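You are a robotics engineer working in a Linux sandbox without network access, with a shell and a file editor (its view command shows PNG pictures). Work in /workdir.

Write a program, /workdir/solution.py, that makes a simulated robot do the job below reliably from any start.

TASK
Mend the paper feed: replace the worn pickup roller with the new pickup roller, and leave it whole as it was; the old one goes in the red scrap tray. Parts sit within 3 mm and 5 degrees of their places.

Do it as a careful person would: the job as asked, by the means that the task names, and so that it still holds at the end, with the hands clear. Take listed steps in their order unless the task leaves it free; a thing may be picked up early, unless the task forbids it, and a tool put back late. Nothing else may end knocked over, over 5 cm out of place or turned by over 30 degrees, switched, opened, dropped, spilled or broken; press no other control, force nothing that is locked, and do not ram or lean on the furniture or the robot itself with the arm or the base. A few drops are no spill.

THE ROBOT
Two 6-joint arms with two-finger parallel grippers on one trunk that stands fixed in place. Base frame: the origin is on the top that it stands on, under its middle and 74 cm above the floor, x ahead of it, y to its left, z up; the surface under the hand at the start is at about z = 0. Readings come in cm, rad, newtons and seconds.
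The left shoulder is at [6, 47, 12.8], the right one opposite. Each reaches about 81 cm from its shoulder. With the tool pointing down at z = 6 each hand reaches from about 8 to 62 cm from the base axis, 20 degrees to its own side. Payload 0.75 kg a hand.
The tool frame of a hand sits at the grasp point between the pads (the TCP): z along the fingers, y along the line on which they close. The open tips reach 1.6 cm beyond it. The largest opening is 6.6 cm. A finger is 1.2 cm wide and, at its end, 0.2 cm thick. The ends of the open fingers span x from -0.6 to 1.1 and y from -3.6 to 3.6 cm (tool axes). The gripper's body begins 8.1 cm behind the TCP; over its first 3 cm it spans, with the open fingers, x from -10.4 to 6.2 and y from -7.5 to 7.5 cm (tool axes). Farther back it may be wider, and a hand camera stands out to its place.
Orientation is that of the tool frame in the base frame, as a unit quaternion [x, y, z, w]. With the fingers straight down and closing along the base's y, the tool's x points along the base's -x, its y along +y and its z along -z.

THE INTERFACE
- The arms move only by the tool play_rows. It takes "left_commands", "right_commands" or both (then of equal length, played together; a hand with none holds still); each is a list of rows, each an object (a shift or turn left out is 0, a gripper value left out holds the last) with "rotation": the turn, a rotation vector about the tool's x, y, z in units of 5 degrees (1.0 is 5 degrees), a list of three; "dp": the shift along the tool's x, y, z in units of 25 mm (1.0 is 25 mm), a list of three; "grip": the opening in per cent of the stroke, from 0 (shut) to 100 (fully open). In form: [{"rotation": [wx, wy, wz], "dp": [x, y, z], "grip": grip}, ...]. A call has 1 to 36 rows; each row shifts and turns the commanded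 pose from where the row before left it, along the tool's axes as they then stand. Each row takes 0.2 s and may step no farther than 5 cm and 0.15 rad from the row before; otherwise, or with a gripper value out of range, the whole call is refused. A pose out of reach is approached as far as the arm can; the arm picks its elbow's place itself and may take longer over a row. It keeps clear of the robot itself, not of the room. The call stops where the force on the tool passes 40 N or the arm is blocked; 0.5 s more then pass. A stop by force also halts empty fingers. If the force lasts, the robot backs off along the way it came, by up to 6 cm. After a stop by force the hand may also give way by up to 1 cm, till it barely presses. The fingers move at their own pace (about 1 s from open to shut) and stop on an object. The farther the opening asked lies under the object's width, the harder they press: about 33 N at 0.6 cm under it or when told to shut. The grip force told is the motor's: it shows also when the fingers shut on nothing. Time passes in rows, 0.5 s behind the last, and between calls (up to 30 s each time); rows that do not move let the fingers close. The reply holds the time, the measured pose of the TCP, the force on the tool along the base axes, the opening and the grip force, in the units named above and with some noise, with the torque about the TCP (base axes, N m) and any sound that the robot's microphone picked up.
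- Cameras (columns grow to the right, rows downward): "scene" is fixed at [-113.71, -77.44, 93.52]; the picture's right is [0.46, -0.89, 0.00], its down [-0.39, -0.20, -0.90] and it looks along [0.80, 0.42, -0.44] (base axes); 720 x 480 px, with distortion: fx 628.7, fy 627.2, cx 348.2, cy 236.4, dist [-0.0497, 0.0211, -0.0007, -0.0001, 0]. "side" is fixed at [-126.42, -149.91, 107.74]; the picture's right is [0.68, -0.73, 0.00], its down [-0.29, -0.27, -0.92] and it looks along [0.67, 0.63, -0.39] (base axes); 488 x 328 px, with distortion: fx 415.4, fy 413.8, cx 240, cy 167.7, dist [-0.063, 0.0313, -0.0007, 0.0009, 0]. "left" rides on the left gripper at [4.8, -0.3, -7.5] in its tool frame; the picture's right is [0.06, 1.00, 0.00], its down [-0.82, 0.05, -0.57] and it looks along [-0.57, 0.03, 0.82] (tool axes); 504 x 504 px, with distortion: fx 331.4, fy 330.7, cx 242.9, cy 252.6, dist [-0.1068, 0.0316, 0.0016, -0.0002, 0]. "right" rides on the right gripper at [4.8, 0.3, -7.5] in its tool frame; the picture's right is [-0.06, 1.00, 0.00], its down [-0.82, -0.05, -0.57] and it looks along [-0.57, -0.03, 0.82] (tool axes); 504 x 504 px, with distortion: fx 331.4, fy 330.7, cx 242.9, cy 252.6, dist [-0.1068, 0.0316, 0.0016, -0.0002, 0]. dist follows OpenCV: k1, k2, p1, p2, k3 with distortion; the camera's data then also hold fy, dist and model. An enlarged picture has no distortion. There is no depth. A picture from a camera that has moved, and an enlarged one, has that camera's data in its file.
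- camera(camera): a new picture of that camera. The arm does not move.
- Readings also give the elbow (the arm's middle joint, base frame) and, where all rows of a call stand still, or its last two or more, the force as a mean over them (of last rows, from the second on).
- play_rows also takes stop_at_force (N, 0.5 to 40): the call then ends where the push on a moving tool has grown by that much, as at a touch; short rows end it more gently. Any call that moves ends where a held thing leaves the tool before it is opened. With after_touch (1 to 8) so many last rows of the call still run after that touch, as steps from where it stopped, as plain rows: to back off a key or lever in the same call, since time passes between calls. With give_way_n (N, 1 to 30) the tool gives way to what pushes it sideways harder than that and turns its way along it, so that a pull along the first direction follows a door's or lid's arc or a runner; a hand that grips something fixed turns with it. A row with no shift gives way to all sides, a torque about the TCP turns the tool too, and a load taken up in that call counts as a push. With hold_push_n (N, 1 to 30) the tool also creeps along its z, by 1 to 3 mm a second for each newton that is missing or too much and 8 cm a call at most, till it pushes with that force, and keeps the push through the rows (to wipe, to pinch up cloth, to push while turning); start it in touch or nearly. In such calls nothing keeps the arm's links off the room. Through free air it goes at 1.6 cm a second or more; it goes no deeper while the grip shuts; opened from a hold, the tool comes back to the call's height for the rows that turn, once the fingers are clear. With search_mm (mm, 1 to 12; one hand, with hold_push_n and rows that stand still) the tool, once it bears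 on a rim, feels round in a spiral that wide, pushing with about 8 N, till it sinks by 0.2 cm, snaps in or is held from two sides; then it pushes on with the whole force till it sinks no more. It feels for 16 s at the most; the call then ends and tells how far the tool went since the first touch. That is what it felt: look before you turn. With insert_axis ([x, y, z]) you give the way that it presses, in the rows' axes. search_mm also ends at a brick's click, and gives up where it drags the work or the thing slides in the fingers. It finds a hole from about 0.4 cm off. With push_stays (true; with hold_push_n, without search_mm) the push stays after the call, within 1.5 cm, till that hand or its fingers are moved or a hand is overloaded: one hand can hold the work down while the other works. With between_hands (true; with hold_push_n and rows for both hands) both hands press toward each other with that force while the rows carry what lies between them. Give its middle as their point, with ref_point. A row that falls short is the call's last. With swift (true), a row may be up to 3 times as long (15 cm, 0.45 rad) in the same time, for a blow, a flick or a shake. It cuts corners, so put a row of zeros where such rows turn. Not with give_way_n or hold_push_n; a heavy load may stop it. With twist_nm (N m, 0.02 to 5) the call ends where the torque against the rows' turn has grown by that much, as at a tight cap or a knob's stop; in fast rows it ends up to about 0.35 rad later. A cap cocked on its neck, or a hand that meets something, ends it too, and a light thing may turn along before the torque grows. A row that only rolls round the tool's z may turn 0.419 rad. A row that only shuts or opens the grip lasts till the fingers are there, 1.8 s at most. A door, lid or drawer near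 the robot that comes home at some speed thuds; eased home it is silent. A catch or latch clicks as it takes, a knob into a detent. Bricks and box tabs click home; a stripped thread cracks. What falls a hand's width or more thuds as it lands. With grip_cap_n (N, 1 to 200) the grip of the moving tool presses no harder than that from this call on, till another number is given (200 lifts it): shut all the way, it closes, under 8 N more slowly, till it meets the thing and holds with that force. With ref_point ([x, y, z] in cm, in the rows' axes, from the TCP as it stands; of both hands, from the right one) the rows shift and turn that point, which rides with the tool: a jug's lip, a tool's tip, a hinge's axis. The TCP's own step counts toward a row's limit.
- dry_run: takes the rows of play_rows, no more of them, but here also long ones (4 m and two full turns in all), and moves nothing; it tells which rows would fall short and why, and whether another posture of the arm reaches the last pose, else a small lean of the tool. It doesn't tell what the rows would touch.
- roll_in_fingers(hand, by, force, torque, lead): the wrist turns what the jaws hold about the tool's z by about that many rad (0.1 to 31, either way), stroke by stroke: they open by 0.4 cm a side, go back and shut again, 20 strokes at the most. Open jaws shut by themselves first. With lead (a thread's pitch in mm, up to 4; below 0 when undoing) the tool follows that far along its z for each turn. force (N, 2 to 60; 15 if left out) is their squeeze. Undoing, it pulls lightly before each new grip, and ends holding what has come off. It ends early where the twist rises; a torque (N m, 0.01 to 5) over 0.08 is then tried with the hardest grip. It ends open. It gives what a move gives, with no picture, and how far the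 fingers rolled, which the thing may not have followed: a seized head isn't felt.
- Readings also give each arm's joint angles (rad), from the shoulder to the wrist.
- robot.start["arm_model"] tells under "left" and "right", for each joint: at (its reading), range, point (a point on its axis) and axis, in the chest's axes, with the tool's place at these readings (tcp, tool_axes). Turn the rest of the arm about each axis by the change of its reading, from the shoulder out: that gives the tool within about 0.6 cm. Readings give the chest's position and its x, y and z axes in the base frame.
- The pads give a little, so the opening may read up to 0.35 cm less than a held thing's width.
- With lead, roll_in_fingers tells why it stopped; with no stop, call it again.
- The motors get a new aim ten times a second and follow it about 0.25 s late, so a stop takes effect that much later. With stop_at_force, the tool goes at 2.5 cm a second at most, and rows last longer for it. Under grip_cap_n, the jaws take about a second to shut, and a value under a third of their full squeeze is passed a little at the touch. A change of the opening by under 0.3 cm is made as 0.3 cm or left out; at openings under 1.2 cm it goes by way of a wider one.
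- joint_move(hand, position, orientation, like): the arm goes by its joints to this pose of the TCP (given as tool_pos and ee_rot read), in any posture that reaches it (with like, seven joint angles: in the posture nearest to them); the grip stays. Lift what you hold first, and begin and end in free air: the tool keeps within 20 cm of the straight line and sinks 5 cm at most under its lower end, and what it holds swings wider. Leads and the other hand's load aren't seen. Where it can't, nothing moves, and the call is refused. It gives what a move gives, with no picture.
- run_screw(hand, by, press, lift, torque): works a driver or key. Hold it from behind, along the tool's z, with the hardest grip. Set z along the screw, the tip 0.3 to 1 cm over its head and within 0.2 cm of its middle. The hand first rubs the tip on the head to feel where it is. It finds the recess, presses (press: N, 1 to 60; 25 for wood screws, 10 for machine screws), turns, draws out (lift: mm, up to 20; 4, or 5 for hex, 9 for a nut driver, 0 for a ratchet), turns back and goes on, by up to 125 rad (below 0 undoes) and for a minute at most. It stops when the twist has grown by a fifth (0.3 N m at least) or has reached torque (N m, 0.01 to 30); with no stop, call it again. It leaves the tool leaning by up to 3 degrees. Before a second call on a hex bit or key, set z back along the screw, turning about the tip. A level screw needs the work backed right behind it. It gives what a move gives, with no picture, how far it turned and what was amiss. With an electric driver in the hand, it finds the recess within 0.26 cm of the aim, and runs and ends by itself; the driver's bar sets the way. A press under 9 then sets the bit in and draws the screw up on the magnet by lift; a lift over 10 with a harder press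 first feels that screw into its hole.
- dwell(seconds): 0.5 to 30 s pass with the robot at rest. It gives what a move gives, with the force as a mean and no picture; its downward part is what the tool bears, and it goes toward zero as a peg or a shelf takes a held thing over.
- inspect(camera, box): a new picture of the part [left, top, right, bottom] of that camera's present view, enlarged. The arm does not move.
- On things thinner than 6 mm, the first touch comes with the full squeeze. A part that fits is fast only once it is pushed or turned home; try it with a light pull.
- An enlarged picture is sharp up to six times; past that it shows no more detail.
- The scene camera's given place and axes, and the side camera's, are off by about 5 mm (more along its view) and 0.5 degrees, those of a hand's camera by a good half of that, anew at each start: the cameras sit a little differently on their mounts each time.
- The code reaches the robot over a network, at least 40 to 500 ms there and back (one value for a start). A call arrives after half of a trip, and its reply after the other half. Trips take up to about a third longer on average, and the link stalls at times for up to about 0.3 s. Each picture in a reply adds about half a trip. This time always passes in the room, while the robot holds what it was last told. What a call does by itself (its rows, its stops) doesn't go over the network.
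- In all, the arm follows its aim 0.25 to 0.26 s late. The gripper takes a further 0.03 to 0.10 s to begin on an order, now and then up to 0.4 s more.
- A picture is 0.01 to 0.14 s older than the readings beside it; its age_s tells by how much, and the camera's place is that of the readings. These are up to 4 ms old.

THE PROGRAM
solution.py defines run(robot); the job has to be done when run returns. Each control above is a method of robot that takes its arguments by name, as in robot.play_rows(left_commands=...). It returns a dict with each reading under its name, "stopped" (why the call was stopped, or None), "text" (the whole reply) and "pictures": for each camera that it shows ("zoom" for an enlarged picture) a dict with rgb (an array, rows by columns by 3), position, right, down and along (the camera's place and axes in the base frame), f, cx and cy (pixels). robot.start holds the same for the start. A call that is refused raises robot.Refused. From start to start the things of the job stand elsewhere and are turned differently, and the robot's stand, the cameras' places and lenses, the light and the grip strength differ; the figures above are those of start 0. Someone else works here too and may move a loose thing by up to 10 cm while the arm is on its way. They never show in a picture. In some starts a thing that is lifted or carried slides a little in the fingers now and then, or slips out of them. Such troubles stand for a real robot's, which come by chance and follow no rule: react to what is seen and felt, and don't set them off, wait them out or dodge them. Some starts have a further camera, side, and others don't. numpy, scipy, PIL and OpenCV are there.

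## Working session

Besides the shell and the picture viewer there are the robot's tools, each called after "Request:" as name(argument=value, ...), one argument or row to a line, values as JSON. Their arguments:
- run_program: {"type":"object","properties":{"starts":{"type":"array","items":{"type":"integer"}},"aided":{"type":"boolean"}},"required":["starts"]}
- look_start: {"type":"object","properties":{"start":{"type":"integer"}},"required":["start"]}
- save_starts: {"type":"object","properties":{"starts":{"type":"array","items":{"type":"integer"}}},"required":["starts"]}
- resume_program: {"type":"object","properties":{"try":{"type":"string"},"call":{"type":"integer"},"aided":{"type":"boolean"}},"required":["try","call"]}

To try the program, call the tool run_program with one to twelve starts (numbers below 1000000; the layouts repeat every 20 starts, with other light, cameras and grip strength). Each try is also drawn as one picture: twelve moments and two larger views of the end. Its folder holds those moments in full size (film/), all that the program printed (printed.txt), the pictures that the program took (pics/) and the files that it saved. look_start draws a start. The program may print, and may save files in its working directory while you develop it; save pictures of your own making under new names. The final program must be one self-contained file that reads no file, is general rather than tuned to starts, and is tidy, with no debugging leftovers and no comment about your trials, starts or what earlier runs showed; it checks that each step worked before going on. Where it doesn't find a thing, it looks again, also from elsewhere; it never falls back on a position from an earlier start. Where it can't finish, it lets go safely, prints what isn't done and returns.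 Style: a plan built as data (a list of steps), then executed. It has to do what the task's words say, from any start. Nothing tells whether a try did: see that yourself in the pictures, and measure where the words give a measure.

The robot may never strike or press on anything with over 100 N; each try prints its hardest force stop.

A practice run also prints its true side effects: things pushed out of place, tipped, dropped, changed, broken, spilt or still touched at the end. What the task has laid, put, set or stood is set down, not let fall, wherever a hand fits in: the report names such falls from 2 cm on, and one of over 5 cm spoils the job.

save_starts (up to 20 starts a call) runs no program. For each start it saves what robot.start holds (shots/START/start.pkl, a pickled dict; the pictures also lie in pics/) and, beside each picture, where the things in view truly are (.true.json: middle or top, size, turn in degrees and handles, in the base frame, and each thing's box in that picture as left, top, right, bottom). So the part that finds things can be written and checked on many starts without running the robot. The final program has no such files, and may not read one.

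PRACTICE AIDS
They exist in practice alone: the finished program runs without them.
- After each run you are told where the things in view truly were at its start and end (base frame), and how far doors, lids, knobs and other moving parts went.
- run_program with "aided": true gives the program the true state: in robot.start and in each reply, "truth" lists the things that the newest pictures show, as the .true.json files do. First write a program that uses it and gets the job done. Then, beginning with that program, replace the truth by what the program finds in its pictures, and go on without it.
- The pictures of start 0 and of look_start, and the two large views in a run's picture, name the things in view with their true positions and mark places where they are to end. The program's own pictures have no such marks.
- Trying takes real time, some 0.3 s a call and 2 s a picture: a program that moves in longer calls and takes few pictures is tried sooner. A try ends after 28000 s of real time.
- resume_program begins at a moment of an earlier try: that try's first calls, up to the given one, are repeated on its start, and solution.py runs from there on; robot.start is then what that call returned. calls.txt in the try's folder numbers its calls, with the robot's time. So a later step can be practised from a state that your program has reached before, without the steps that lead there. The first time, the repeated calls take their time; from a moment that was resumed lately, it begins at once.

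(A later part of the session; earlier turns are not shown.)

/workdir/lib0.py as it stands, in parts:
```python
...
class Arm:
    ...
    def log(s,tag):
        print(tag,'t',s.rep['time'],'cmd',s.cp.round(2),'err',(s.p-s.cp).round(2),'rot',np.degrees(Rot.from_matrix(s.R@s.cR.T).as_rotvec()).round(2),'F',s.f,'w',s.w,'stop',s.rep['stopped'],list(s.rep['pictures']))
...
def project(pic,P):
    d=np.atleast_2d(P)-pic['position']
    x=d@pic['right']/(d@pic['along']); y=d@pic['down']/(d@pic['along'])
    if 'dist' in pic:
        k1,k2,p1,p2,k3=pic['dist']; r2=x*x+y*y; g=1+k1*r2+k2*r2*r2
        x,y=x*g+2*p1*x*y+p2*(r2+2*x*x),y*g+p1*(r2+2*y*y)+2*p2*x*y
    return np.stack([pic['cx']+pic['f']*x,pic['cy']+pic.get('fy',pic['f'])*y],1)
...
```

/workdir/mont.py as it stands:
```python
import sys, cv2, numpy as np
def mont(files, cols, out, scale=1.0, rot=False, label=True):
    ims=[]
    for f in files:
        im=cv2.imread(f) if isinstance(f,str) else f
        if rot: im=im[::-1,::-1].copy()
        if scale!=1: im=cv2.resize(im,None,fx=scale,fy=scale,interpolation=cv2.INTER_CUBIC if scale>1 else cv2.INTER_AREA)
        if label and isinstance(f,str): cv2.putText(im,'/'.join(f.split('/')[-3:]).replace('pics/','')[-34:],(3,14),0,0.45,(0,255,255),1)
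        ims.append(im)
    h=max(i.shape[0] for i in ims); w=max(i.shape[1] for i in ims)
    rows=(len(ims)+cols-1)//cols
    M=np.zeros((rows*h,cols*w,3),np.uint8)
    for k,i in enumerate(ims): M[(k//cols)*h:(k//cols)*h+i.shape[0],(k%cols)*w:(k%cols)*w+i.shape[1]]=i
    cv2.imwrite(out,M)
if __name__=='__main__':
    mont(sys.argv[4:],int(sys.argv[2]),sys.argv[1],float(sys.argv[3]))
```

Request:
run_program(
  starts=[14,6],
  aided=true,
)

```text
start 14: the program ran to its end; ended at 113 s after 127 calls; force stops 0; side effects: none; picture: runs/004_start14/film.png
truly, at the start (base frame, cm): brake roller middle [29.0, -2.6, 4.4], turned -90.0 degrees; new pickup roller middle [15.5, -14.4, 1.7], turned 112.0 degrees; feed gear middle [29.0, 0.6, 6.9], turned -90.0 degrees; green shaft clip middle [29.0, -2.6, 6.9], turned -90.0 degrees; orange shaft clip middle [29.0, 0.6, 8.5], turned -90.0 degrees; worn pickup roller middle [29.0, 0.6, 4.4], turned -90.0 degrees; red scrap tray top [15.2, 0.2, 0.4], turned 113.0 degrees; scrap tray middle [15.2, 0.2, 1.2], turned 113.0 degrees; leaflet middle [57.7, 14.0, 13.3], turned -102.0 degrees
truly, at the end (base frame, cm): brake roller middle [29.0, -2.6, 4.4], turned -90.0 degrees; new pickup roller middle [15.5, -14.4, 1.7], turned 112.0 degrees; feed gear middle [29.0, 0.6, 6.9], turned -90.0 degrees; green shaft clip middle [29.0, -2.6, 6.9], turned -90.0 degrees; orange shaft clip middle [29.0, 0.6, 8.5], turned -90.0 degrees; worn pickup roller middle [29.0, 0.6, 4.4], turned -90.0 degrees; red scrap tray top [15.2, 0.2, 0.4], turned 113.0 degrees; leaflet middle [57.7, 14.0, 13.3], turned -102.0 degrees; ream of copy paper middle [60.8, -52.3, 7.5], turned 2.0 degrees; scrap tray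 middle [15.2, 0.2, 1.2], turned 113.0 degrees
] rot [0.89 0.24 0.16] F [  4.4 -10.6   1.2] w 6.6 stop None []
go t 79.1 cmd [29.   0.6 12. ] err [ 0.04  0.08 -0.92] rot [1.05 0.41 0.16] F [  5.6 -12.    0.9] w 6.6 stop None []
go t 80.7 cmd [29.   3.6 14. ] err [ 0.08 -0.1  -0.69] rot [0.89 0.41 0.16] F [  5.6 -10.2   1.6] w 6.6 stop None []
go t 81.6 cmd [29.   3.6 14. ] err [ 0.05 -0.06 -0.73] rot [1.05 0.41 0.16] F [  5.3 -10.1   2. ] w 6.6 stop None []
go t 83.4 cmd [29.  -2.4 14. ] err [0.06 0.3  0.05] rot [0.16 0.   0.08] F [-5.2 10.9 -3. ] w 6.6 stop None []
go t 84.2 cmd [29.  -2.4 14. ] err [0.08 0.26 0.07] rot [0.16 0.   0.08] F [-5.3 11.  -3.8] w 6.6 stop None []
go t 86.0 cmd [32.   0.6 14. ] err [ 0.04 -0.07 -1.02] rot [1.13 0.49 0.32] F [  7.6 -13.2   2.6] w 6.6 stop None []
go t 86.8 cmd [32.   0.6 14. ] err [ 0.04 -0.06 -1.02] rot [1.13 0.49 0.16] F [ 5.  -9.6  0.6] w 6.6 stop None []
go t 88.7 cmd [26.   0.6 14. ] err [ 0.05 -0.17 -0.79] rot [ 0.97  0.32 -0.  ] F [  5.4 -11.5   1.6] w 6.6 stop None []
go t 89.5 cmd [26.   0.6 14. ] err [ 0.04 -0.15 -0.82] rot [ 1.05  0.41 -0.  ] F [  4.  -10.8   0.8] w 6.6 stop None []
go t 91.2 cmd [29.   0.6 14. ] err [0.04 0.15 0.25] rot [ 0.08 -0.08  0.32] F [-5.   8.8 -2.6] w 6.6 stop None []
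go t 92.0 cmd [29.   0.6 14. ] err [0.05 0.12 0.28] rot [ 0.08 -0.08  0.16] F [-5.3  9.3 -2.2] w 6.6 stop None []
go t 93.8 cmd [29.   3.6 14. ] err [ 0.19 -0.12 -0.56] rot [ 1.29  0.16 -0.03] F [ 4.3 -7.5  1.2] w 6.6 stop None []
go t 94.7 cmd [29.   3.6 14. ] err [ 0.09 -0.16 -0.61] rot [ 0.8   0.28 -0.3 ] F [ 5.2 -7.6 -0.2] w 6.6 stop None []
go t 97.3 cmd [31.   2.6 14. ] err [-0.04  0.1   0.16] rot [0.12 0.01 0.36] F [-5.7  7.1 -1.7] w 6.6 stop None []
go t 98.1 cmd [31.   2.6 14. ] err [-0.02  0.07  0.2 ] rot [0.07 0.12 0.35] F [-5.7  7.4 -2.1] w 6.6 stop None []
go t 102.7 cmd [26.   2.6 14. ] err [-0.01  0.26  0.12] rot [-0.03 -0.24 -0.16] F [-2.3  6.8 -0.7] w 6.6 stop None []
go t 103.5 cmd [26.   2.6 14. ] err [0.   0.28 0.13] rot [ 0.22 -0.17 -0.09] F [-1.8  6.2 -1.3] w 6.6 stop None []
go t 105.7 cmd [26.   0.6 14. ] err [-0.09  0.22  0.04] rot [ 0.14 -0.27 -0.08] F [-0.9  7.4 -2.2] w 6.6 stop None []
go t 106.6 cmd [26.   0.6 14. ] err [-0.08  0.21  0.06] rot [ 0.14 -0.27 -0.08] F [-2.   6.9 -1.4] w 6.6 stop None []
go t 108.8 cmd [26.   0.6 24. ] err [-0.01  0.13  0.1 ] rot [-0.11 -0.46  0.23] F [-5.2  9.5 -5.5] w 6.6 stop None []
go t 113.1 cmd [25. 35. 26.] err [ 0.13 -0.15 -0.01] rot [-0.46 -0.34 -0.11] F [ 2.9 -2.   2.3] w 6.6 stop None []

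start 6: the program ran to its end; ended at 105 s after 127 calls; force stops 0; side effects: none; picture: runs/004_start6/film.png
truly, at the start (base frame, cm): brake roller middle [29.0, -7.6, 4.4], turned -90.0 degrees; new pickup roller middle [17.7, -9.2, 1.7], turned 48.0 degrees; feed gear middle [29.0, -4.4, 6.9], turned -90.0 degrees; green shaft clip middle [29.0, -7.6, 6.9], turned -90.0 degrees; orange shaft clip middle [29.0, -4.4, 8.5], turned -90.0 degrees; worn pickup roller middle [29.0, -4.4, 4.4], turned -90.0 degrees; red scrap tray top [26.6, 19.8, 0.4], turned -98.0 degrees; scrap tray middle [26.6, 19.8, 1.2], turned -98.0 degrees; leaflet middle [53.8, -10.1, 13.3], turned -101.0 degrees
truly, at the end (base frame, cm): brake roller middle [29.0, -7.6, 4.4], turned -90.0 degrees; new pickup roller middle [17.7, -9.2, 1.7], turned 48.0 degrees; feed gear middle [29.0, -4.4, 6.9], turned -90.0 degrees; green shaft clip middle [29.0, -7.6, 6.9], turned -90.0 degrees; orange shaft clip middle [29.0, -4.4, 8.5], turned -90.0 degrees; worn pickup roller middle [29.0, -4.4, 4.4], turned -90.0 degrees; red scrap tray top [26.6, 19.8, 0.4], turned -98.0 degrees; scrap tray middle [26.6, 19.8, 1.2], turned -98.0 degrees; leaflet middle [53.8, -10.1, 13.3], turned -101.0 degrees
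[  5.9 -12.5   1.1] w 6.6 stop None []
go t 72.0 cmd [29.  -4.4 12. ] err [-0.22  3.51 -0.53] rot [ 1.13  0.16 -0.08] F [  5.8 -11.8   2.3] w 6.6 stop None []
go t 73.4 cmd [29.  -1.4 14. ] err [-0.3   3.26 -0.43] rot [ 0.97  0.16 -0.  ] F [  5.7 -11.7   2.6] w 6.6 stop None []
go t 74.2 cmd [29.  -1.4 14. ] err [-0.34  3.33 -0.47] rot [ 1.13  0.32 -0.  ] F [  5.6 -11.8   2. ] w 6.6 stop None []
go t 76.0 cmd [29.  -7.4 14. ] err [-0.31  3.68  0.41] rot [ 0.24 -0.24 -0.16] F [-3.3  8.6 -1.6] w 6.6 stop None []
go t 76.8 cmd [29.  -7.4 14. ] err [-0.31  3.68  0.4 ] rot [ 0.24 -0.08 -0.16] F [0.1 0.1 0.5] w 6.6 stop None []
go t 78.4 cmd [32.  -4.4 14. ] err [-0.34  3.52 -0.78] rot [1.22 0.41 0.16] F [  7.5 -13.5   3. ] w 6.6 stop None []
go t 79.2 cmd [32.  -4.4 14. ] err [-0.36  3.55 -0.82] rot [1.22 0.41 0.16] F [  5.5 -11.    0. ] w 6.6 stop None []
go t 80.9 cmd [26.  -4.4 14. ] err [-0.39  3.45 -0.57] rot [ 1.22  0.24 -0.32] F [  4.5 -12.4   0.4] w 6.6 stop None []
go t 81.7 cmd [26.  -4.4 14. ] err [-0.39  3.48 -0.6 ] rot [ 1.13  0.32 -0.32] F [  5.1 -12.7   1.4] w 6.6 stop None []
go t 83.1 cmd [29.  -4.4 14. ] err [-0.29  3.7   0.41] rot [ 0.24 -0.08  0.16] F [-5.2  9.9 -3.2] w 6.6 stop None []
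go t 83.9 cmd [29.  -4.4 14. ] err [-0.27  3.67  0.45] rot [ 0.08 -0.24  0.16] F [-4.2 10.7 -3.5] w 6.6 stop None []
go t 85.5 cmd [29.  -1.4 14. ] err [-0.24  3.45 -0.3 ] rot [ 1.28 -0.01 -0.08] F [ 4.2 -7.   0.4] w 6.6 stop None []
go t 86.3 cmd [29.  -1.4 14. ] err [-0.27  3.47 -0.37] rot [ 1.2   0.07 -0.09] F [ 4.5 -7.8  0.8] w 6.6 stop None []
go t 88.7 cmd [31.  -2.4 14. ] err [-0.34  3.72  0.34] rot [ 0.25 -0.05  0.24] F [-5.2  8.1 -2.4] w 6.6 stop None []
go t 89.5 cmd [31.  -2.4 14. ] err [-0.34  3.69  0.36] rot [0.18 0.04 0.13] F [-6.6  7.1 -2.5] w 6.6 stop None []
go t 93.8 cmd [26.  -2.4 14. ] err [-0.4   3.88  0.29] rot [ 0.29 -0.21 -0.44] F [-2.3  7.3 -1.9] w 6.6 stop None []
go t 94.6 cmd [26.  -2.4 14. ] err [-0.4   3.84  0.34] rot [ 0.26 -0.21 -0.33] F [-2.2  6.5 -2.5] w 6.6 stop None []
go t 96.7 cmd [26.  -4.4 14. ] err [-0.49  3.81  0.4 ] rot [ 0.28 -0.27 -0.16] F [-1.3  8.8 -1.7] w 6.6 stop None []
go t 97.5 cmd [26.  -4.4 14. ] err [-0.48  3.81  0.41] rot [ 0.25 -0.27 -0.05] F [-0.8  7.  -1.3] w 6.6 stop None []
go t 99.8 cmd [26.  -4.4 24. ] err [-0.36  3.62  0.48] rot [ 0.11 -0.46  0.  ] F [-1.   3.3 -1.5] w 6.6 stop None []
go t 104.4 cmd [25. 35. 26.] err [0.03 3.55 0.38] rot [-0.46 -0.23 -0.11] F [ 3.4 -1.4  2.6] w 6.6 stop None []
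```

```bash
cd /workdir; ls runs; ls runs/*6/
```

```text
002_start13
003_start14
004_start14
004_start6
calls.txt
film
film.png
log.pkl
pics
printed.txt
solution.py
```

```bash
cd /workdir; awk 'NR%2==0' runs/004_start6/printed.txt | cut -c1-130 | head -24; python3 - <<'EOF'
import pickle,cv2
from mont import mont
L=pickle.load(open('runs/004_start14/log.pkl','rb'))
ims=[l['pic']['rgb'][:,:,::-1].copy() for l in L if l['tag']=='zoom']
mont(ims[:15]+ims[18:21]+ims[26:28],5,'v/a.png',0.7)
cv2.imwrite('v/b.png',L[-1]['pic']['rgb'][:,:,::-1])
EOF
```

```text
go t 5.4 cmd [25. 35. 26.] err [ 0.2  -0.2  -0.05] rot [-0.34 -0.34 -0.23] F [ 2.8 -2.6  2.1] w 6.6 stop None []
go t 10.0 cmd [29.  -4.4 22. ] err [-0.08 -0.21  0.03] rot [0.   0.11 0.23] F [-4.  -8.3 -3.6] w 6.6 stop None []
go t 12.5 cmd [29.  -4.4 14. ] err [0.09 0.03 0.  ] rot [-0.11  0.11  0.11] F [1.7 3.  1.5] w 6.6 stop None []
go t 15.7 cmd [29.  -4.4 14. ] err [ 0.06 -0.01 -0.08] rot [-0.21 -0.09 -0.33] F [0.4 0.8 0.2] w 6.6 stop None []
go t 18.8 cmd [29.  -4.4 20. ] err [ 0.05 -0.09 -0.66] rot [-0.73  0.08 -0.32] F [-1.4 -2.2 -3.8] w 6.6 stop None []
go t 20.9 cmd [29.  -4.4 16. ] err [ 0.08 -0.06 -0.43] rot [-0.57 -0.08 -0.16] F [3.6 7.  2.4] w 6.6 stop None []
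go t 23.2 cmd [29.  -4.4 12. ] err [ 0.08 -0.08  0.31] rot [ 0.24 -0.41 -0.16] F [-1.5 -1.5  0.7] w 6.6 stop None []
go t 25.3 cmd [29.  -7.4 14. ] err [ 0.14  0.15 -0.78] rot [-0.73  0.08 -0.16] F [ 4.7  7.9 -0.1] w 6.6 stop None []
go t 27.7 cmd [29.  -1.4 14. ] err [ 0.02 -0.15  0.12] rot [-0.08 -0.24  0.08] F [-3.6 -7.9 -1.6] w 6.6 stop None []
go t 30.0 cmd [32.  -4.4 14. ] err [ 0.17  0.07 -0.86] rot [-1.22  0.41 -0.32] F [4.8 9.  0.8] w 6.6 stop None []
go t 32.4 cmd [26.  -4.4 14. ] err [-0.05  0.14 -0.79] rot [-1.13  0.16  0.16] F [4.3 8.5 0.6] w 6.6 stop None []
go t 34.5 cmd [29.  -4.4 14. ] err [-0.15 -0.19  0.16] rot [-0.08 -0.24 -0.32] F [-3.5 -6.5 -1.9] w 6.6 stop None []
go t 36.9 cmd [29.  -7.4 14. ] err [ 0.07  0.06 -0.56] rot [-0.7   0.43 -0.09] F [4.3 6.8 0.1] w 6.6 stop None []
go t 40.0 cmd [31.  -6.4 14. ] err [-0.07 -0.23  0.2 ] rot [-0.14 -0.1  -0.26] F [-4.4 -5.2 -1.1] w 6.6 stop None []
go t 45.0 cmd [26.  -6.4 14. ] err [ 0.01 -0.35 -0.02] rot [ 0.   -0.13  0.17] F [-1.3 -2.8 -1.3] w 6.6 stop None []
go t 47.8 cmd [26.  -4.4 14. ] err [-0.02 -0.25  0.05] rot [-0.03 -0.27  0.11] F [-0.8 -6.  -0.7] w 6.6 stop None []
go t 53.5 cmd [ 25. -35.  26.] err [ 0.21  0.2  -0.07] rot [ 0.34 -0.23  0.11] F [3.8 2.9 1.5] w 6.6 stop None []
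go t 58.7 cmd [29.  -4.4 22. ] err [-0.21  3.67  0.29] rot [ 0.    0.   -0.11] F [-1.8  3.6 -1.4] w 6.6 stop None []
go t 61.3 cmd [29.  -4.4 14. ] err [-0.31  3.65 -0.81] rot [1.15 0.57 0.  ] F [  6.7 -12.5   2.5] w 6.6 stop None []
go t 64.5 cmd [29.  -4.4 14. ] err [-0.35  3.73 -0.72] rot [ 1.3   0.45 -0.03] F [ 3.  -8.5  0. ] w 6.6 stop None []
go t 67.7 cmd [29.  -4.4 20. ] err [-0.3   3.69  0.39] rot [ 0.16 -0.16  0.4 ] F [-4.2 12.6 -4.6] w 6.6 stop None []
go t 69.8 cmd [29.  -4.4 16. ] err [-0.21  3.54 -0.65] rot [ 1.22  0.24 -0.  ] F [  6.4 -14.3   3.4] w 6.6 stop None []
go t 72.0 cmd [29.  -4.4 12. ] err [-0.22  3.51 -0.53] rot [ 1.13  0.16 -0.08] F [  5.8 -11.8   2.3] w 6.6 stop None []
go t 74.2 cmd [29.  -1.4 14. ] err [-0.34  3.33 -0.47] rot [ 1.13  0.32 -0.  ] F [  5.6 -11.8   2. ] w 6.6 stop None []
```

View /workdir/v/a.png

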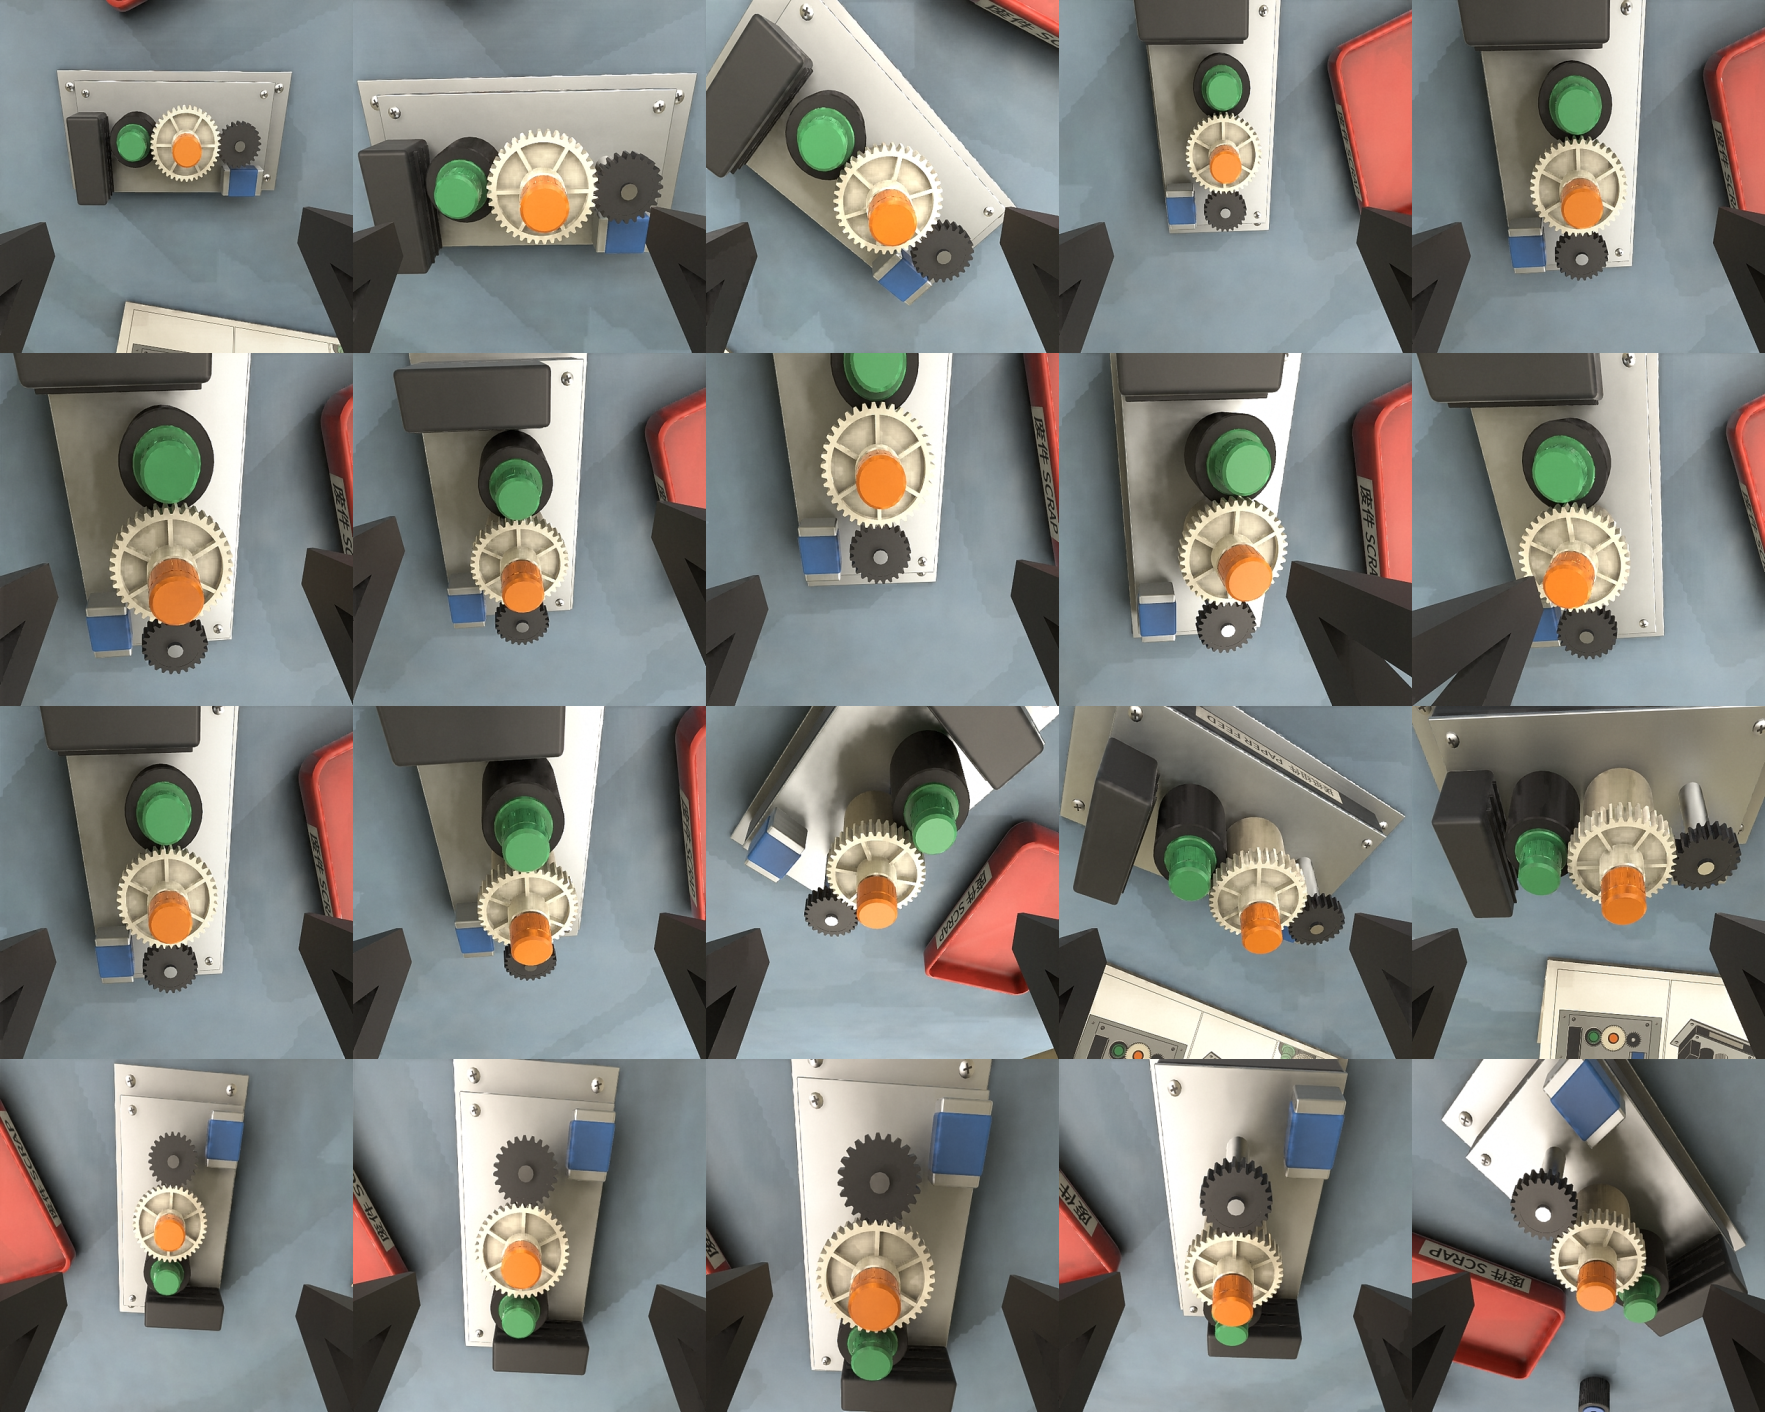

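```bash
cd /workdir; cat > t1.py <<'EOF'
import json,numpy as np,cv2
from scipy.optimize import least_squares
from scipy.spatial.transform import Rotation as Rot
from lib0 import project
P='runs/002_start13/pics/'
def cam(n):
    d=json.load(open(P+n+'.json')); 
    for k in ('position','right','down','along'): d[k]=np.array(d[k])
    return d
obs={
'002_zoom':dict(f_pp=(176,268),f_mp=(207,415),f_mm=(532,357),t_mp=(238,381),t_mm=(507,334),s_pp=(194,284),s_mp=(219,395),s_mm=(512,342),u_mp=(251,365),u_mm=(490,322),orange=(361,234),green=(426,238),pin=(288,267),b_pp=(437,178),b_pm=(477,172),b_mm=(509,263),b_mp=(466,271),o_pp=(220,234),o_pm=(274,226)),
'008_zoom':dict(f_mp=(497,77),f_pp=(462,337),t_mp=(459,110),t_mm=(6,154),s_mp=(469,116),s_pp=(445,313),u_mp=(434,139),u_mm=(30,178),orange=(255,318),green=(132,304),pin=(384,283),b_mp=(58,234),b_pp=(98,419),o_pp=(435,370),o_pm=(349,376)),
'007_right':dict(f_mp=(379,36),f_mm=(103,61),f_pp=(364,168),t_mp=(358,52),t_mm=(117,73),s_mp=(363,55),s_pp=(354,156),s_mm=(116,77),u_mp=(347,66),u_mm=(131,86),orange=(252,158),green=(184,151),pin=(322,139),b_mp=(143,116),b_mm=(106,121),b_pm=(131,213),b_pp=(165,211),o_pp=(350,186),o_pm=(305,188)),
'018_zoom':dict(f_mm=(492,157),f_pp=(29,350),s_mm=(457,159),s_pm=(327,7),orange=(242,463),green=(316,356),pin=(176,463),b_pm=(316,103),b_pp=(261,172),b_mp=(394,291),b_mm=(450,244),t_pm=(301,57),t_mm=(457,218),t_pp=(51,362)),
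'015_zoom':dict(u_mm=(331,35),u_mp=(330,433),orange=(260,374),green=(248,212),pin=(263,449),t_mp=(347,448),f_mp=(353,453),b_mp=(297,96),b_pp=(73,120),o_pp=(160,470),o_pm=(149,401)),
'023_zoom':dict(u_mm=(101,50),s_pm=(11,194),orange=(323,432),green=(198,344),b_mp=(129,200),b_mm=(52,176),b_pm=(6,357),b_pp=(87,366)),
}
del obs['023_zoom']['s_pm']
names=sorted({k for o in obs.values() for k in o})
cams={n:cam(n) for n in obs}
S=np.array([19,-14.42,0])
def f(x):
    pts=dict(zip(names,x[:3*len(names)].reshape(-1,3))); r=[]
    for (n,o),d in zip(obs.items(),x[3*len(names):].reshape(-1,6)):
        c=dict(cams[n]); R=Rot.from_rotvec(d[3:]).as_matrix()
        for k in ('right','down','along'): c[k]=R@c[k]
        c['position']=c['position']+d[:3]
        for k,u in o.items(): r+=list(project(c,pts[k]+S)[0]-u)
        r+=list(d[:3]/2)+list(d[3:]/0.1)
    r+=list((pts['orange']-[0,0,9.2])*50)+list((pts['green']-[0,-3.15,7.6])*20)+[pts['pin'][0]*50]
    r+=[(pts[k][2]-0.3)*10 for k in names if k[0]=='f']
    r+=[(pts[k][2]-2.4)*0.5 for k in names if k[0]=='t']
    r+=[(pts[k][2]-0.4)*0.5 for k in names if k[0]=='s']
    return np.array(r)
x0=np.r_[np.tile([0,0,3.],len(names)),np.zeros(6*len(obs))]
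s=least_squares(f,x0,loss='soft_l1')
print(np.abs(s.fun).mean())
for n,p in zip(names,s.x[:3*len(names)].reshape(-1,3)): print(n,p.round(2))
for n,d in zip(obs,s.x[3*len(names):].reshape(-1,6)): print(n,d[:3].round(2),np.degrees(d[3:]).round(2))
EOF
python3 t1.py
```

```text
0.6819457601882996
b_mm [-1.26 -7.09  5.87]
b_mp [-1.34 -5.28  5.62]
b_pm [ 4.   -7.07  6.18]
b_pp [ 3.87 -5.2   5.9 ]
f_mm [-3.76 -8.96  0.27]
f_mp [-3.87  7.31  0.31]
f_pp [4.13 7.32 0.32]
green [ 0.02 -3.16  7.6 ]
o_pm [3.65 2.68 4.16]
o_pp [3.62 5.35 4.25]
orange [-0.   0.   9.2]
pin [0.   3.11 7.1 ]
s_mm [-2.83 -8.19  0.42]
s_mp [-2.95  6.57  0.39]
s_pm [ 3.33 -8.01  0.4 ]
s_pp [3.19 6.58 0.24]
t_mm [-3.16 -7.3   2.44]
t_mp [-3.22  5.74  2.45]
t_pm [ 3.67 -7.    2.4 ]
t_pp [3.8  5.64 2.4 ]
u_mm [-2.51 -6.59  2.75]
u_mp [-2.59  5.07  2.62]
002_zoom [ 2.01  1.01 -1.51] [-0.95  1.02  0.31]
008_zoom [0.48 0.11 0.55] [-2.61  1.49 -1.06]
007_right [0.36 0.06 0.5 ] [-2.36  1.04 -0.81]
018_zoom [0.31 0.11 0.64] [-3.93  0.54  0.14]
015_zoom [ 0.47 -0.32  0.66] [-2.61  1.04 -0.98]
023_zoom [ 0.34 -0.16  0.94] [-1.31  1.32 -1.64]
```

```bash
cd /workdir; cat > vis.py <<'EOF'
import numpy as np, cv2
from scipy.spatial.transform import Rotation as Rot

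def pose(R=None,p=(0,0,0)):
    T=np.eye(4); T[:3,3]=p
    if R is not None: T[:3,:3]=R
    return T
def inv(T): return pose(T[:3,:3].T,-T[:3,:3].T@T[:3,3])
def apply(T,P): return np.asarray(P,float)@T[:3,:3].T+T[:3,3]
def unit(v): return v/np.maximum(np.linalg.norm(v,axis=-1,keepdims=True),1e-9)
def rotvec(R): return Rot.from_matrix(R[:3,:3]).as_rotvec()
def turn(v): return Rot.from_rotvec(v).as_matrix()
def nudge(d): return pose(turn(d[3:]),d[:3])

LIGHT,BLUE,GREEN=np.eye(3)
class View:
    def __init__(s,pic):
        s.rgb=np.asarray(pic['rgb']); s.h,s.w=s.rgb.shape[:2]
        A=np.array([pic['right'],pic['down'],pic['along']],float).T
        u,_,vt=np.linalg.svd(A); s.T=pose(u@vt,pic['position'])
        s.f=np.array([pic['f'],pic.get('fy') or pic['f']],float); s.c=np.array([pic['cx'],pic['cy']],float)
        s.dist=np.array(pic['dist'],float) if pic.get('dist') is not None else np.zeros(5)
        s._tone={}
    def pixels(s,P):
        P=np.atleast_2d(P); z=np.maximum(P[:,2],1e-3); x,y=P[:,0]/z,P[:,1]/z
        k1,k2,p1,p2,k3=s.dist; r2=np.minimum(x*x+y*y,3.0); g=1+r2*(k1+r2*(k2+r2*k3))
        return np.stack([x*g+2*p1*x*y+p2*(r2+2*x*x),y*g+p1*(r2+2*y*y)+2*p2*x*y],1)*s.f+s.c
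    def rays(s,uv):
        K=np.array([[s.f[0],0,s.c[0]],[0,s.f[1],s.c[1]],[0,0,1]])
        xy=cv2.undistortPoints(np.asarray(uv,float).reshape(-1,1,2),K,s.dist).reshape(-1,2)
        return np.c_[xy,np.ones(len(xy))]
    def tone(s,blur):
        if blur not in s._tone:
            im=cv2.GaussianBlur(s.rgb.astype(np.float32),(0,0),blur)
            r,g,b=np.moveaxis(im,2,0); m=(r+g+b)/3
            s._tone[blur]=np.dstack([m/128,(b-r)/(m+40)*1.5,(g-(r+b)/2)/(m+40)*2])
        return s._tone[blur]

def box(x,y,z,cue=None,fillet=0.): return dict(lo=np.array([x[0],y[0],z[0]],float),hi=np.array([x[1],y[1],z[1]],float),cue=cue,fillet=fillet)
def drum(xy,r,z,cue=None,fillet=0.,rim=False): return dict(xy=np.array(xy,float),r=r,z=z,cue=cue,fillet=fillet,rim=rim)

def outline(S,eye,step=0.2,size=None):
    """points on the contour of a solid, their tangents and outward directions, and which of them are on the contour"""
    f=S['fillet']; size=size or S
    if 'lo' in S:
        lo,hi=S['lo']+f,S['hi']-f; E=np.eye(3); out=[]
        for k in range(3):
            i,j=(k+1)%3,(k+2)%3
            n=max(1,int((size['hi'][k]-size['lo'][k])/step)); t=(np.arange(n)+0.5)/n
            for si in (-1,1):
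                for sj in (-1,1):
                    P=np.zeros((n,3)); P[:,k]=lo[k]+t*(hi[k]-lo[k]); P[:,i]=hi[i] if si>0 else lo[i]; P[:,j]=hi[j] if sj>0 else lo[j]
                    on=(si*(eye[i]-P[:,i])>0)!=(sj*(eye[j]-P[:,j])>0)
                    out.append((P,np.tile(E[k],(n,1)),np.tile(si*E[i]+sj*E[j],(n,1)),on))
    else:
        r=S['r']-f; z0,z1=S['z'][0]+f,S['z'][1]-f; c=S['xy']
        n=max(14,int(2*np.pi*size['r']/step*1.5)); a=np.arange(n)*2*np.pi/n
        U=np.c_[np.cos(a),np.sin(a),np.zeros(n)]; Tn=np.c_[-np.sin(a),np.cos(a),np.zeros(n)]; out=[]
        for z,sg in ((z1,1),(z0,-1)):
            P=np.r_[c,z]+r*U
            side=np.sum((eye-P)*U,1)>0; face=sg*(eye[2]-z)>0
            on=(np.full(n,face) if S['rim'] else side!=face)
            out.append((P,Tn,U+([0,0,0] if S['rim'] else [0,0,sg]),on))
        d=eye[:2]-c; D=np.linalg.norm(d); m=max(1,int((size['z'][1]-size['z'][0])/step*1.5))
        for sg in (-1,1):
            b=np.arctan2(d[1],d[0])+sg*np.arccos(min(1,r/max(D,1e-6))); u=np.array([np.cos(b),np.sin(b),0])
            P=np.r_[c,z0]+r*u+np.outer((np.arange(m)+0.5)/m,[0,0,z1-z0])
            out.append((P,np.tile([0,0,1.],(m,1)),np.tile(u,(m,1)),np.full(m,D>1.5*r and not S['rim'])))
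    P,T,O,on=(np.concatenate(v) for v in zip(*out))
    N=unit(np.cross(T,P-eye)); N*=np.where(np.sum(N*O,1)<0,-1,1)[:,None]
    return P+f*N,T,N,on

def hides(S,P,eye,pad=0.):
    """which of the points the solid hides from the eye"""
    D=eye-P; D=np.where(np.abs(D)<1e-9,1e-9,D)
    if 'lo' in S:
        a,b=(S['lo']-pad-P)/D,(S['hi']+pad-P)/D
        t0,t1=np.minimum(a,b).max(1),np.maximum(a,b).min(1)
    else:
        q=P[:,:2]-S['xy']; A=np.sum(D[:,:2]**2,1); B=np.sum(q*D[:,:2],1); C=np.sum(q*q,1)-(S['r']+pad)**2
        disc=B*B-A*C; root=np.sqrt(np.maximum(disc,0))
        a,b=(S['z'][0]-P[:,2])/D[:,2],(S['z'][1]-P[:,2])/D[:,2]
        t0=np.maximum((-B-root)/A,np.minimum(a,b)); t1=np.where(disc>0,np.minimum((-B+root)/A,np.maximum(a,b)),-1)
    return (t1>np.maximum(t0,0)+1e-4)&(t0<1)&(t1>0.01)

def samples(view,solids,T,mask=None,step=0.2,others=()):
    eye=inv(T)[:3,3]; out=[]
    for k,S in enumerate(solids):
        if S['cue'] is None: continue
        P,Tn,N,on=outline(S,eye,step); idx=np.flatnonzero(on)
        out.append((P[idx],Tn[idx],N[idx],np.tile(S['cue'],(len(idx),1)),np.full(len(idx),k),idx))
    P,Tn,N,cue,who,idx=(np.concatenate(v) for v in zip(*out))
    ok=np.ones(len(P),bool)
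    for k,S in enumerate(solids): ok&=(who==k)|~hides(S,P+[0,0,0.03],eye,0.06 if 'r' in S or S['fillet'] else 0.)
    for To,group in others:
        Q=apply(inv(To)@T,P); e=inv(To)[:3,3]
        for S in group: ok&=~hides(S,Q,e,0.12)
    Pc=apply(T,P); uv=view.pixels(Pc)
    ok&=(Pc[:,2]>1)&np.all((uv>3)&(uv<[view.w-4,view.h-4]),1)
    if mask is not None:
        ij=np.clip(uv,0,[view.w-1,view.h-1]).astype(int); ok&=mask[ij[:,1],ij[:,0]]==0
    t=unit(view.pixels(apply(T,P+0.01*Tn))-uv); n=np.c_[t[:,1],-t[:,0]]
    n*=np.where(np.sum(n*(view.pixels(apply(T,P+0.01*N))-uv),1)<0,-1,1)[:,None]
    return P[ok],uv[ok],n[ok],cue[ok],who[ok],idx[ok]

def find_edges(view,uv,n,cue,reach,blur,floor=0.035):
    """offsets along n to the step in the cue (falling outward), and how clear it is"""
    ds=max(0.5,blur/2); m=int(np.ceil(reach/ds))+3; s=np.arange(-m,m+1)*ds
    t=np.c_[-n[:,1],n[:,0]]; prof=0
    for o in (-1.5,0,1.5):
        xy=(uv[:,None]+n[:,None]*s[None,:,None]+o*blur*t[:,None]).astype(np.float32)
        prof=prof+np.einsum('ijk,ik->ij',cv2.remap(view.tone(blur),xy[...,0],xy[...,1],cv2.INTER_LINEAR,borderMode=cv2.BORDER_REPLICATE),cue)/3
    g=(prof[:,:-4]-prof[:,4:]); s=s[2:-2]
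    peak=(g[:,1:-1]>=g[:,:-2])&(g[:,1:-1]>g[:,2:])
    score=np.where(peak&(g[:,1:-1]>floor),np.sqrt(np.clip(g[:,1:-1],0,0.4))*np.exp(-0.7*(s[1:-1]/reach)**2),0)
    k=score.argmax(1)+1; i=np.arange(len(k)); a,b,c=g[i,k-1],g[i,k],g[i,k+1]
    return s[k]+ds*np.clip(0.5*(a-c)/np.minimum(a-2*b+c,-1e-9),-1,1),np.where(score.max(1)>0,np.clip(b/0.15,0,1),0)

def track(view,solids,T,sigma,reaches,mask=None,step=0.2,others=(),pivot=(0,0,0),prior=None):
    """refine the pose T of the solids in the camera's frame; sigma: prior spread of shift and turn in the solids' own axes"""
    C=pose(p=pivot); T0=T if prior is None else prior; W=1/np.asarray(sigma,float); share=0.; H=np.diag(W*W)
    for reach in reaches:
        P,uv,n,cue,who,_=samples(view,solids,T,mask,step,others)
        if len(P)<8: return T,0.,H
        off,q=find_edges(view,uv,n,cue,reach,1.0 if reach<7 else 2.0)
        target=uv+n*off[:,None]
        for it in range(4):
            base=view.pixels(apply(T,P)); r=np.sum((target-base)*n,1)
            J=np.stack([np.sum((view.pixels(apply(T@C@nudge(1e-4*e),P-pivot))-base)*n,1)/1e-4 for e in np.eye(6)],1)
            sc=max(0.7,reach*(0.5,0.35,0.25,0.2)[it]); w=q/(1+(r/sc)**2)**2/(sc*sc*4)
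            D=inv(T0@C)@T@C; e=np.r_[D[:3,3],rotvec(D)]
            H=J.T@(J*w[:,None])+np.diag(W*W)
            T=T@C@nudge(np.linalg.solve(H,J.T@(w*r)-W*W*e))@inv(C)
        share=np.mean((np.abs(r)<1.5)&(q>0))
    return T,share,H

def draw(view,solids,T,mask=None,others=(),scale=1,step=0.2):
    im=cv2.resize(view.rgb[:,:,::-1].copy(),None,fx=scale,fy=scale,interpolation=cv2.INTER_CUBIC)
    P,uv,n,cue,who,_=samples(view,solids,T,mask,step,others)
    if len(P)==0: return im
    off,q=find_edges(view,uv,n,cue,3,1.0)
    for u,o,qq in zip(uv,off,q):
        cv2.circle(im,tuple((((u+0.5)*scale-0.5)*16).astype(int)),20,(0,255,255) if abs(o)<1.5 and qq>0 else (0,0,255),-1,cv2.LINE_AA,4)
    return im
EOF
cat > model0.py <<'EOF'
from vis import *
PAR=dict(fx0=-3.8,fx1=4.2,fy0=-8.9,fy1=7.3,fz=0.3,tx0=-3.2,tx1=3.8,ty0=-7.3,ty1=5.7,tz=2.4,
 bx0=-1.4,bx1=4.0,by0=-7.15,by1=-5.2,bz=5.9,bf=0.2,
 gy=-3.15,gr=0.78,gz=7.6,gf=0.1,rr=1.5,rz0=2.8,rz1=5.9,hr=1.05,hz=6.1,py=3.1,pr=0.3,pz=7.1,
 ox0=1.9,ox1=3.65,oy0=3.1,oy1=4.95,oz=4.25,of=0.15,cr=0.78,cz=9.2,cf=0.1,cz0=7.8,gcx=0.,pcx=0.)
def unit_solids(p,full=True):
    S=[box((p['fx0'],p['fx1']),(p['fy0'],p['fy1']),(0,p['fz']),-BLUE),
       box((p['tx0'],p['tx1']),(p['ty0'],p['ty1']),(p['fz'],p['tz'])),
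       box((p['tx0'],p['tx1']),(p['ty0'],p['ty1']),(p['tz']-0.2,p['tz']),-BLUE),
       box((p['bx0'],p['bx1']),(p['by0'],p['by1']),(p['tz']-0.2,p['bz']),-LIGHT,p['bf']),
       box((p['bx0']+0.1,p['bx1']-0.1),(p['by1']-0.1,p['by1']+0.25),(p['tz'],p['bz']-0.3)),
       drum((p['gcx'],p['gy']),p['rr'],(p['rz0'],p['rz1']),-LIGHT,0.08),
       drum((p['gcx'],p['gy']),p['hr'],(p['rz1'],p['hz']),GREEN),
       drum((p['gcx'],p['gy']),p['gr'],(p['hz'],p['gz']),GREEN,p['gf']),
       drum((p['pcx'],p['py']),1.3,(6.2,6.95)),
       drum((p['pcx'],p['py']),0.35,(2.4,6.2)),
       drum((p['pcx'],p['py']),p['pr'],(6.95,p['pz']),LIGHT),
       box((p['ox0'],p['ox1']),(p['oy0'],p['oy1']),(p['tz'],p['oz']),BLUE,p['of']),
       box((p['ox0']-0.03,p['ox1']+0.03),(p['oy0']-0.45,p['oy0']-0.1),(p['tz'],p['oz']-0.05)),
       box((p['ox0']-0.03,p['ox1']+0.03),(p['oy1']+0.1,p['oy1']+0.45),(p['tz'],p['oz']-0.05)),
       ]
    if full: S+=[drum((0,0),1.5,(2.7,6.1)),drum((0,0),1.95,(6.1,6.95)),drum((0,0),0.75,(6.9,7.7)),drum((0,0),p['cr'],(p['cz0'],p['cz']),-BLUE,p['cf'])]
    return S
def blob(view,cue,thr):
    t=view.tone(1.0)@cue
    n,lab,st,cen=cv2.connectedComponentsWithStats((t>thr).astype(np.uint8))
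    return [(cen[i],st[i,4]) for i in range(1,n) if st[i,4]>30]
EOF
cat > t2.py <<'EOF'
import pickle,sys,time
from model0 import *
from mont import mont
out=[];ims=[]
for run,S0 in (('004_start14',(29,0.575,0)),('004_start6',(29,-4.425,0))):
  L=pickle.load(open(f'runs/{run}/log.pkl','rb'))
  for i,l in enumerate(L):
    v=View(l['pic']); T=inv(v.T)@pose(p=S0)
    if l['tag']=='full' or l['tag']=='scene':
        u=v.pixels(apply(T,[[0,0,8.8],[0,-3.15,7.2]]))
        rgb=v.rgb.astype(float); r,g,b=np.moveaxis(cv2.GaussianBlur(rgb,(0,0),1),2,0)
        cs=[]
        for m,uu in zip((((g-b)>0.2*r)&((r-g)>0.25*r)&(r>80),(g>1.3*r)&(g>1.15*b)&(g>50)),u):
            n,lab,st,cen=cv2.connectedComponentsWithStats(m.astype(np.uint8))
            c=[cen[k] for k in range(1,n) if st[k,4]>100]
            cs.append(min(c,key=lambda c:np.linalg.norm(c-uu)))
        a=unit(apply(T,[0,0,8.8])); b=unit(v.rays(cs[0])[0])
        D=pose(turn(np.cross(a,b)))
    T=D@T
    t0=time.time()
    sol=unit_solids(PAR)
    k=v.f[0]/331
    T,sh,H=track(v,sol,T,[1,1,1,.1,.1,.1],[20*k,14*k,10*k,6*k,4,3,3],pivot=np.array([0,0,7.]))
    D=T@inv(inv(v.T)@pose(p=S0))
    out.append(dict(l=l,T=T,S0=S0,run=run))
    print(i,l['tag'],round(sh,2),end='; ')
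    if l['tag']=='zoom': ims.append(draw(v,sol,T))
pickle.dump(out,open('fit0.pkl','wb'))
mont([ims[i] for i in (0,1,5,12,13,19,27,28,44)],3,'v/a.png')
EOF
python3 t2.py
```

```text
0 full 0.69; 1 zoom 0.7; 2 full 0.64; 3 zoom 0.62; 4 full 0.73; 5 zoom 0.72; 6 full 0.68; 7 zoom 0.66; 8 full 0.67; 9 zoom 0.56; 10 full 0.65; 11 zoom 0.59; 12 full 0.64; 13 zoom 0.58; 14 full 0.73; 15 zoom 0.62; 16 full 0.65; 17 zoom 0.62; 18 full 0.67; 19 zoom 0.64; 20 full 0.7; 21 zoom 0.63; 22 full 0.71; 23 zoom 0.64; 24 full 0.76; 25 zoom 0.61; 26 full 0.72; 27 zoom 0.68; 28 full 0.63; 29 zoom 0.58; 30 full 0.68; 31 zoom 0.67; 32 full 0.65; 33 zoom 0.6; 34 full 0.61; 35 zoom 0.56; 36 full 0.66; 37 zoom 0.6; 38 full 0.62; 39 zoom 0.57; 40 full 0.62; 41 zoom 0.56; 42 full 0.65; 43 zoom 0.61; 44 full 0.6; 45 zoom 0.61; 46 full 0.59; 47 zoom 0.53; 48 full 0.62; 49 zoom 0.63; 50 full 0.64; 51 zoom 0.58; 52 full 0.62; 53 zoom 0.63; 54 full 0.6; 55 zoom 0.57; 56 full 0.6; 57 zoom 0.54; 58 full 0.65; 59 zoom 0.53; 60 scene 0.65; 0 full 0.7; 1 zoom 0.7; 2 full 0.7; 3 zoom 0.67; 4 full 0.74; 5 zoom 0.71; 6 full 0.72; 7 zoom 0.63; 8 full 0.66; 9 zoom 0.63; 10 full 0.69; 11 zoom 0.67; 12 full 0.69; 13 zoom 0.64; 14 full 0.72; 15 zoom 0.63; 16 full 0.69; 17 zoom 0.64; 18 full 0.68; 19 zoom 0.67; 20 full 0.69; 21 zoom 0.67; 22 full 0.7; 23 zoom 0.64; 24 full 0.71; 25 zoom 0.57; 26 full 0.75; 27 zoom 0.64; 28 full 0.62; 29 zoom 0.51; 30 full 0.72; 31 zoom 0.72; 32 full 0.72; 33 zoom 0.63; 34 full 0.56; 35 zoom 0.47; 36 full 0.69; 37 zoom 0.64; 38 full 0.68; 39 zoom 0.63; 40 full 0.66; 41 zoom 0.6; 42 full 0.67; 43 zoom 0.6; 44 full 0.65; 45 zoom 0.6; 46 full 0.65; 47 zoom 0.54; 48 full 0.72; 49 zoom 0.66; 50 full 0.67; 51 zoom 0.64; 52 full 0.64; 53 zoom 0.58; 54 full 0.62; 55 zoom 0.56; 56 full 0.66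; 57 zoom 0.5; 58 full 0.69; 59 zoom 0.58; 60 scene 0.63; 
```

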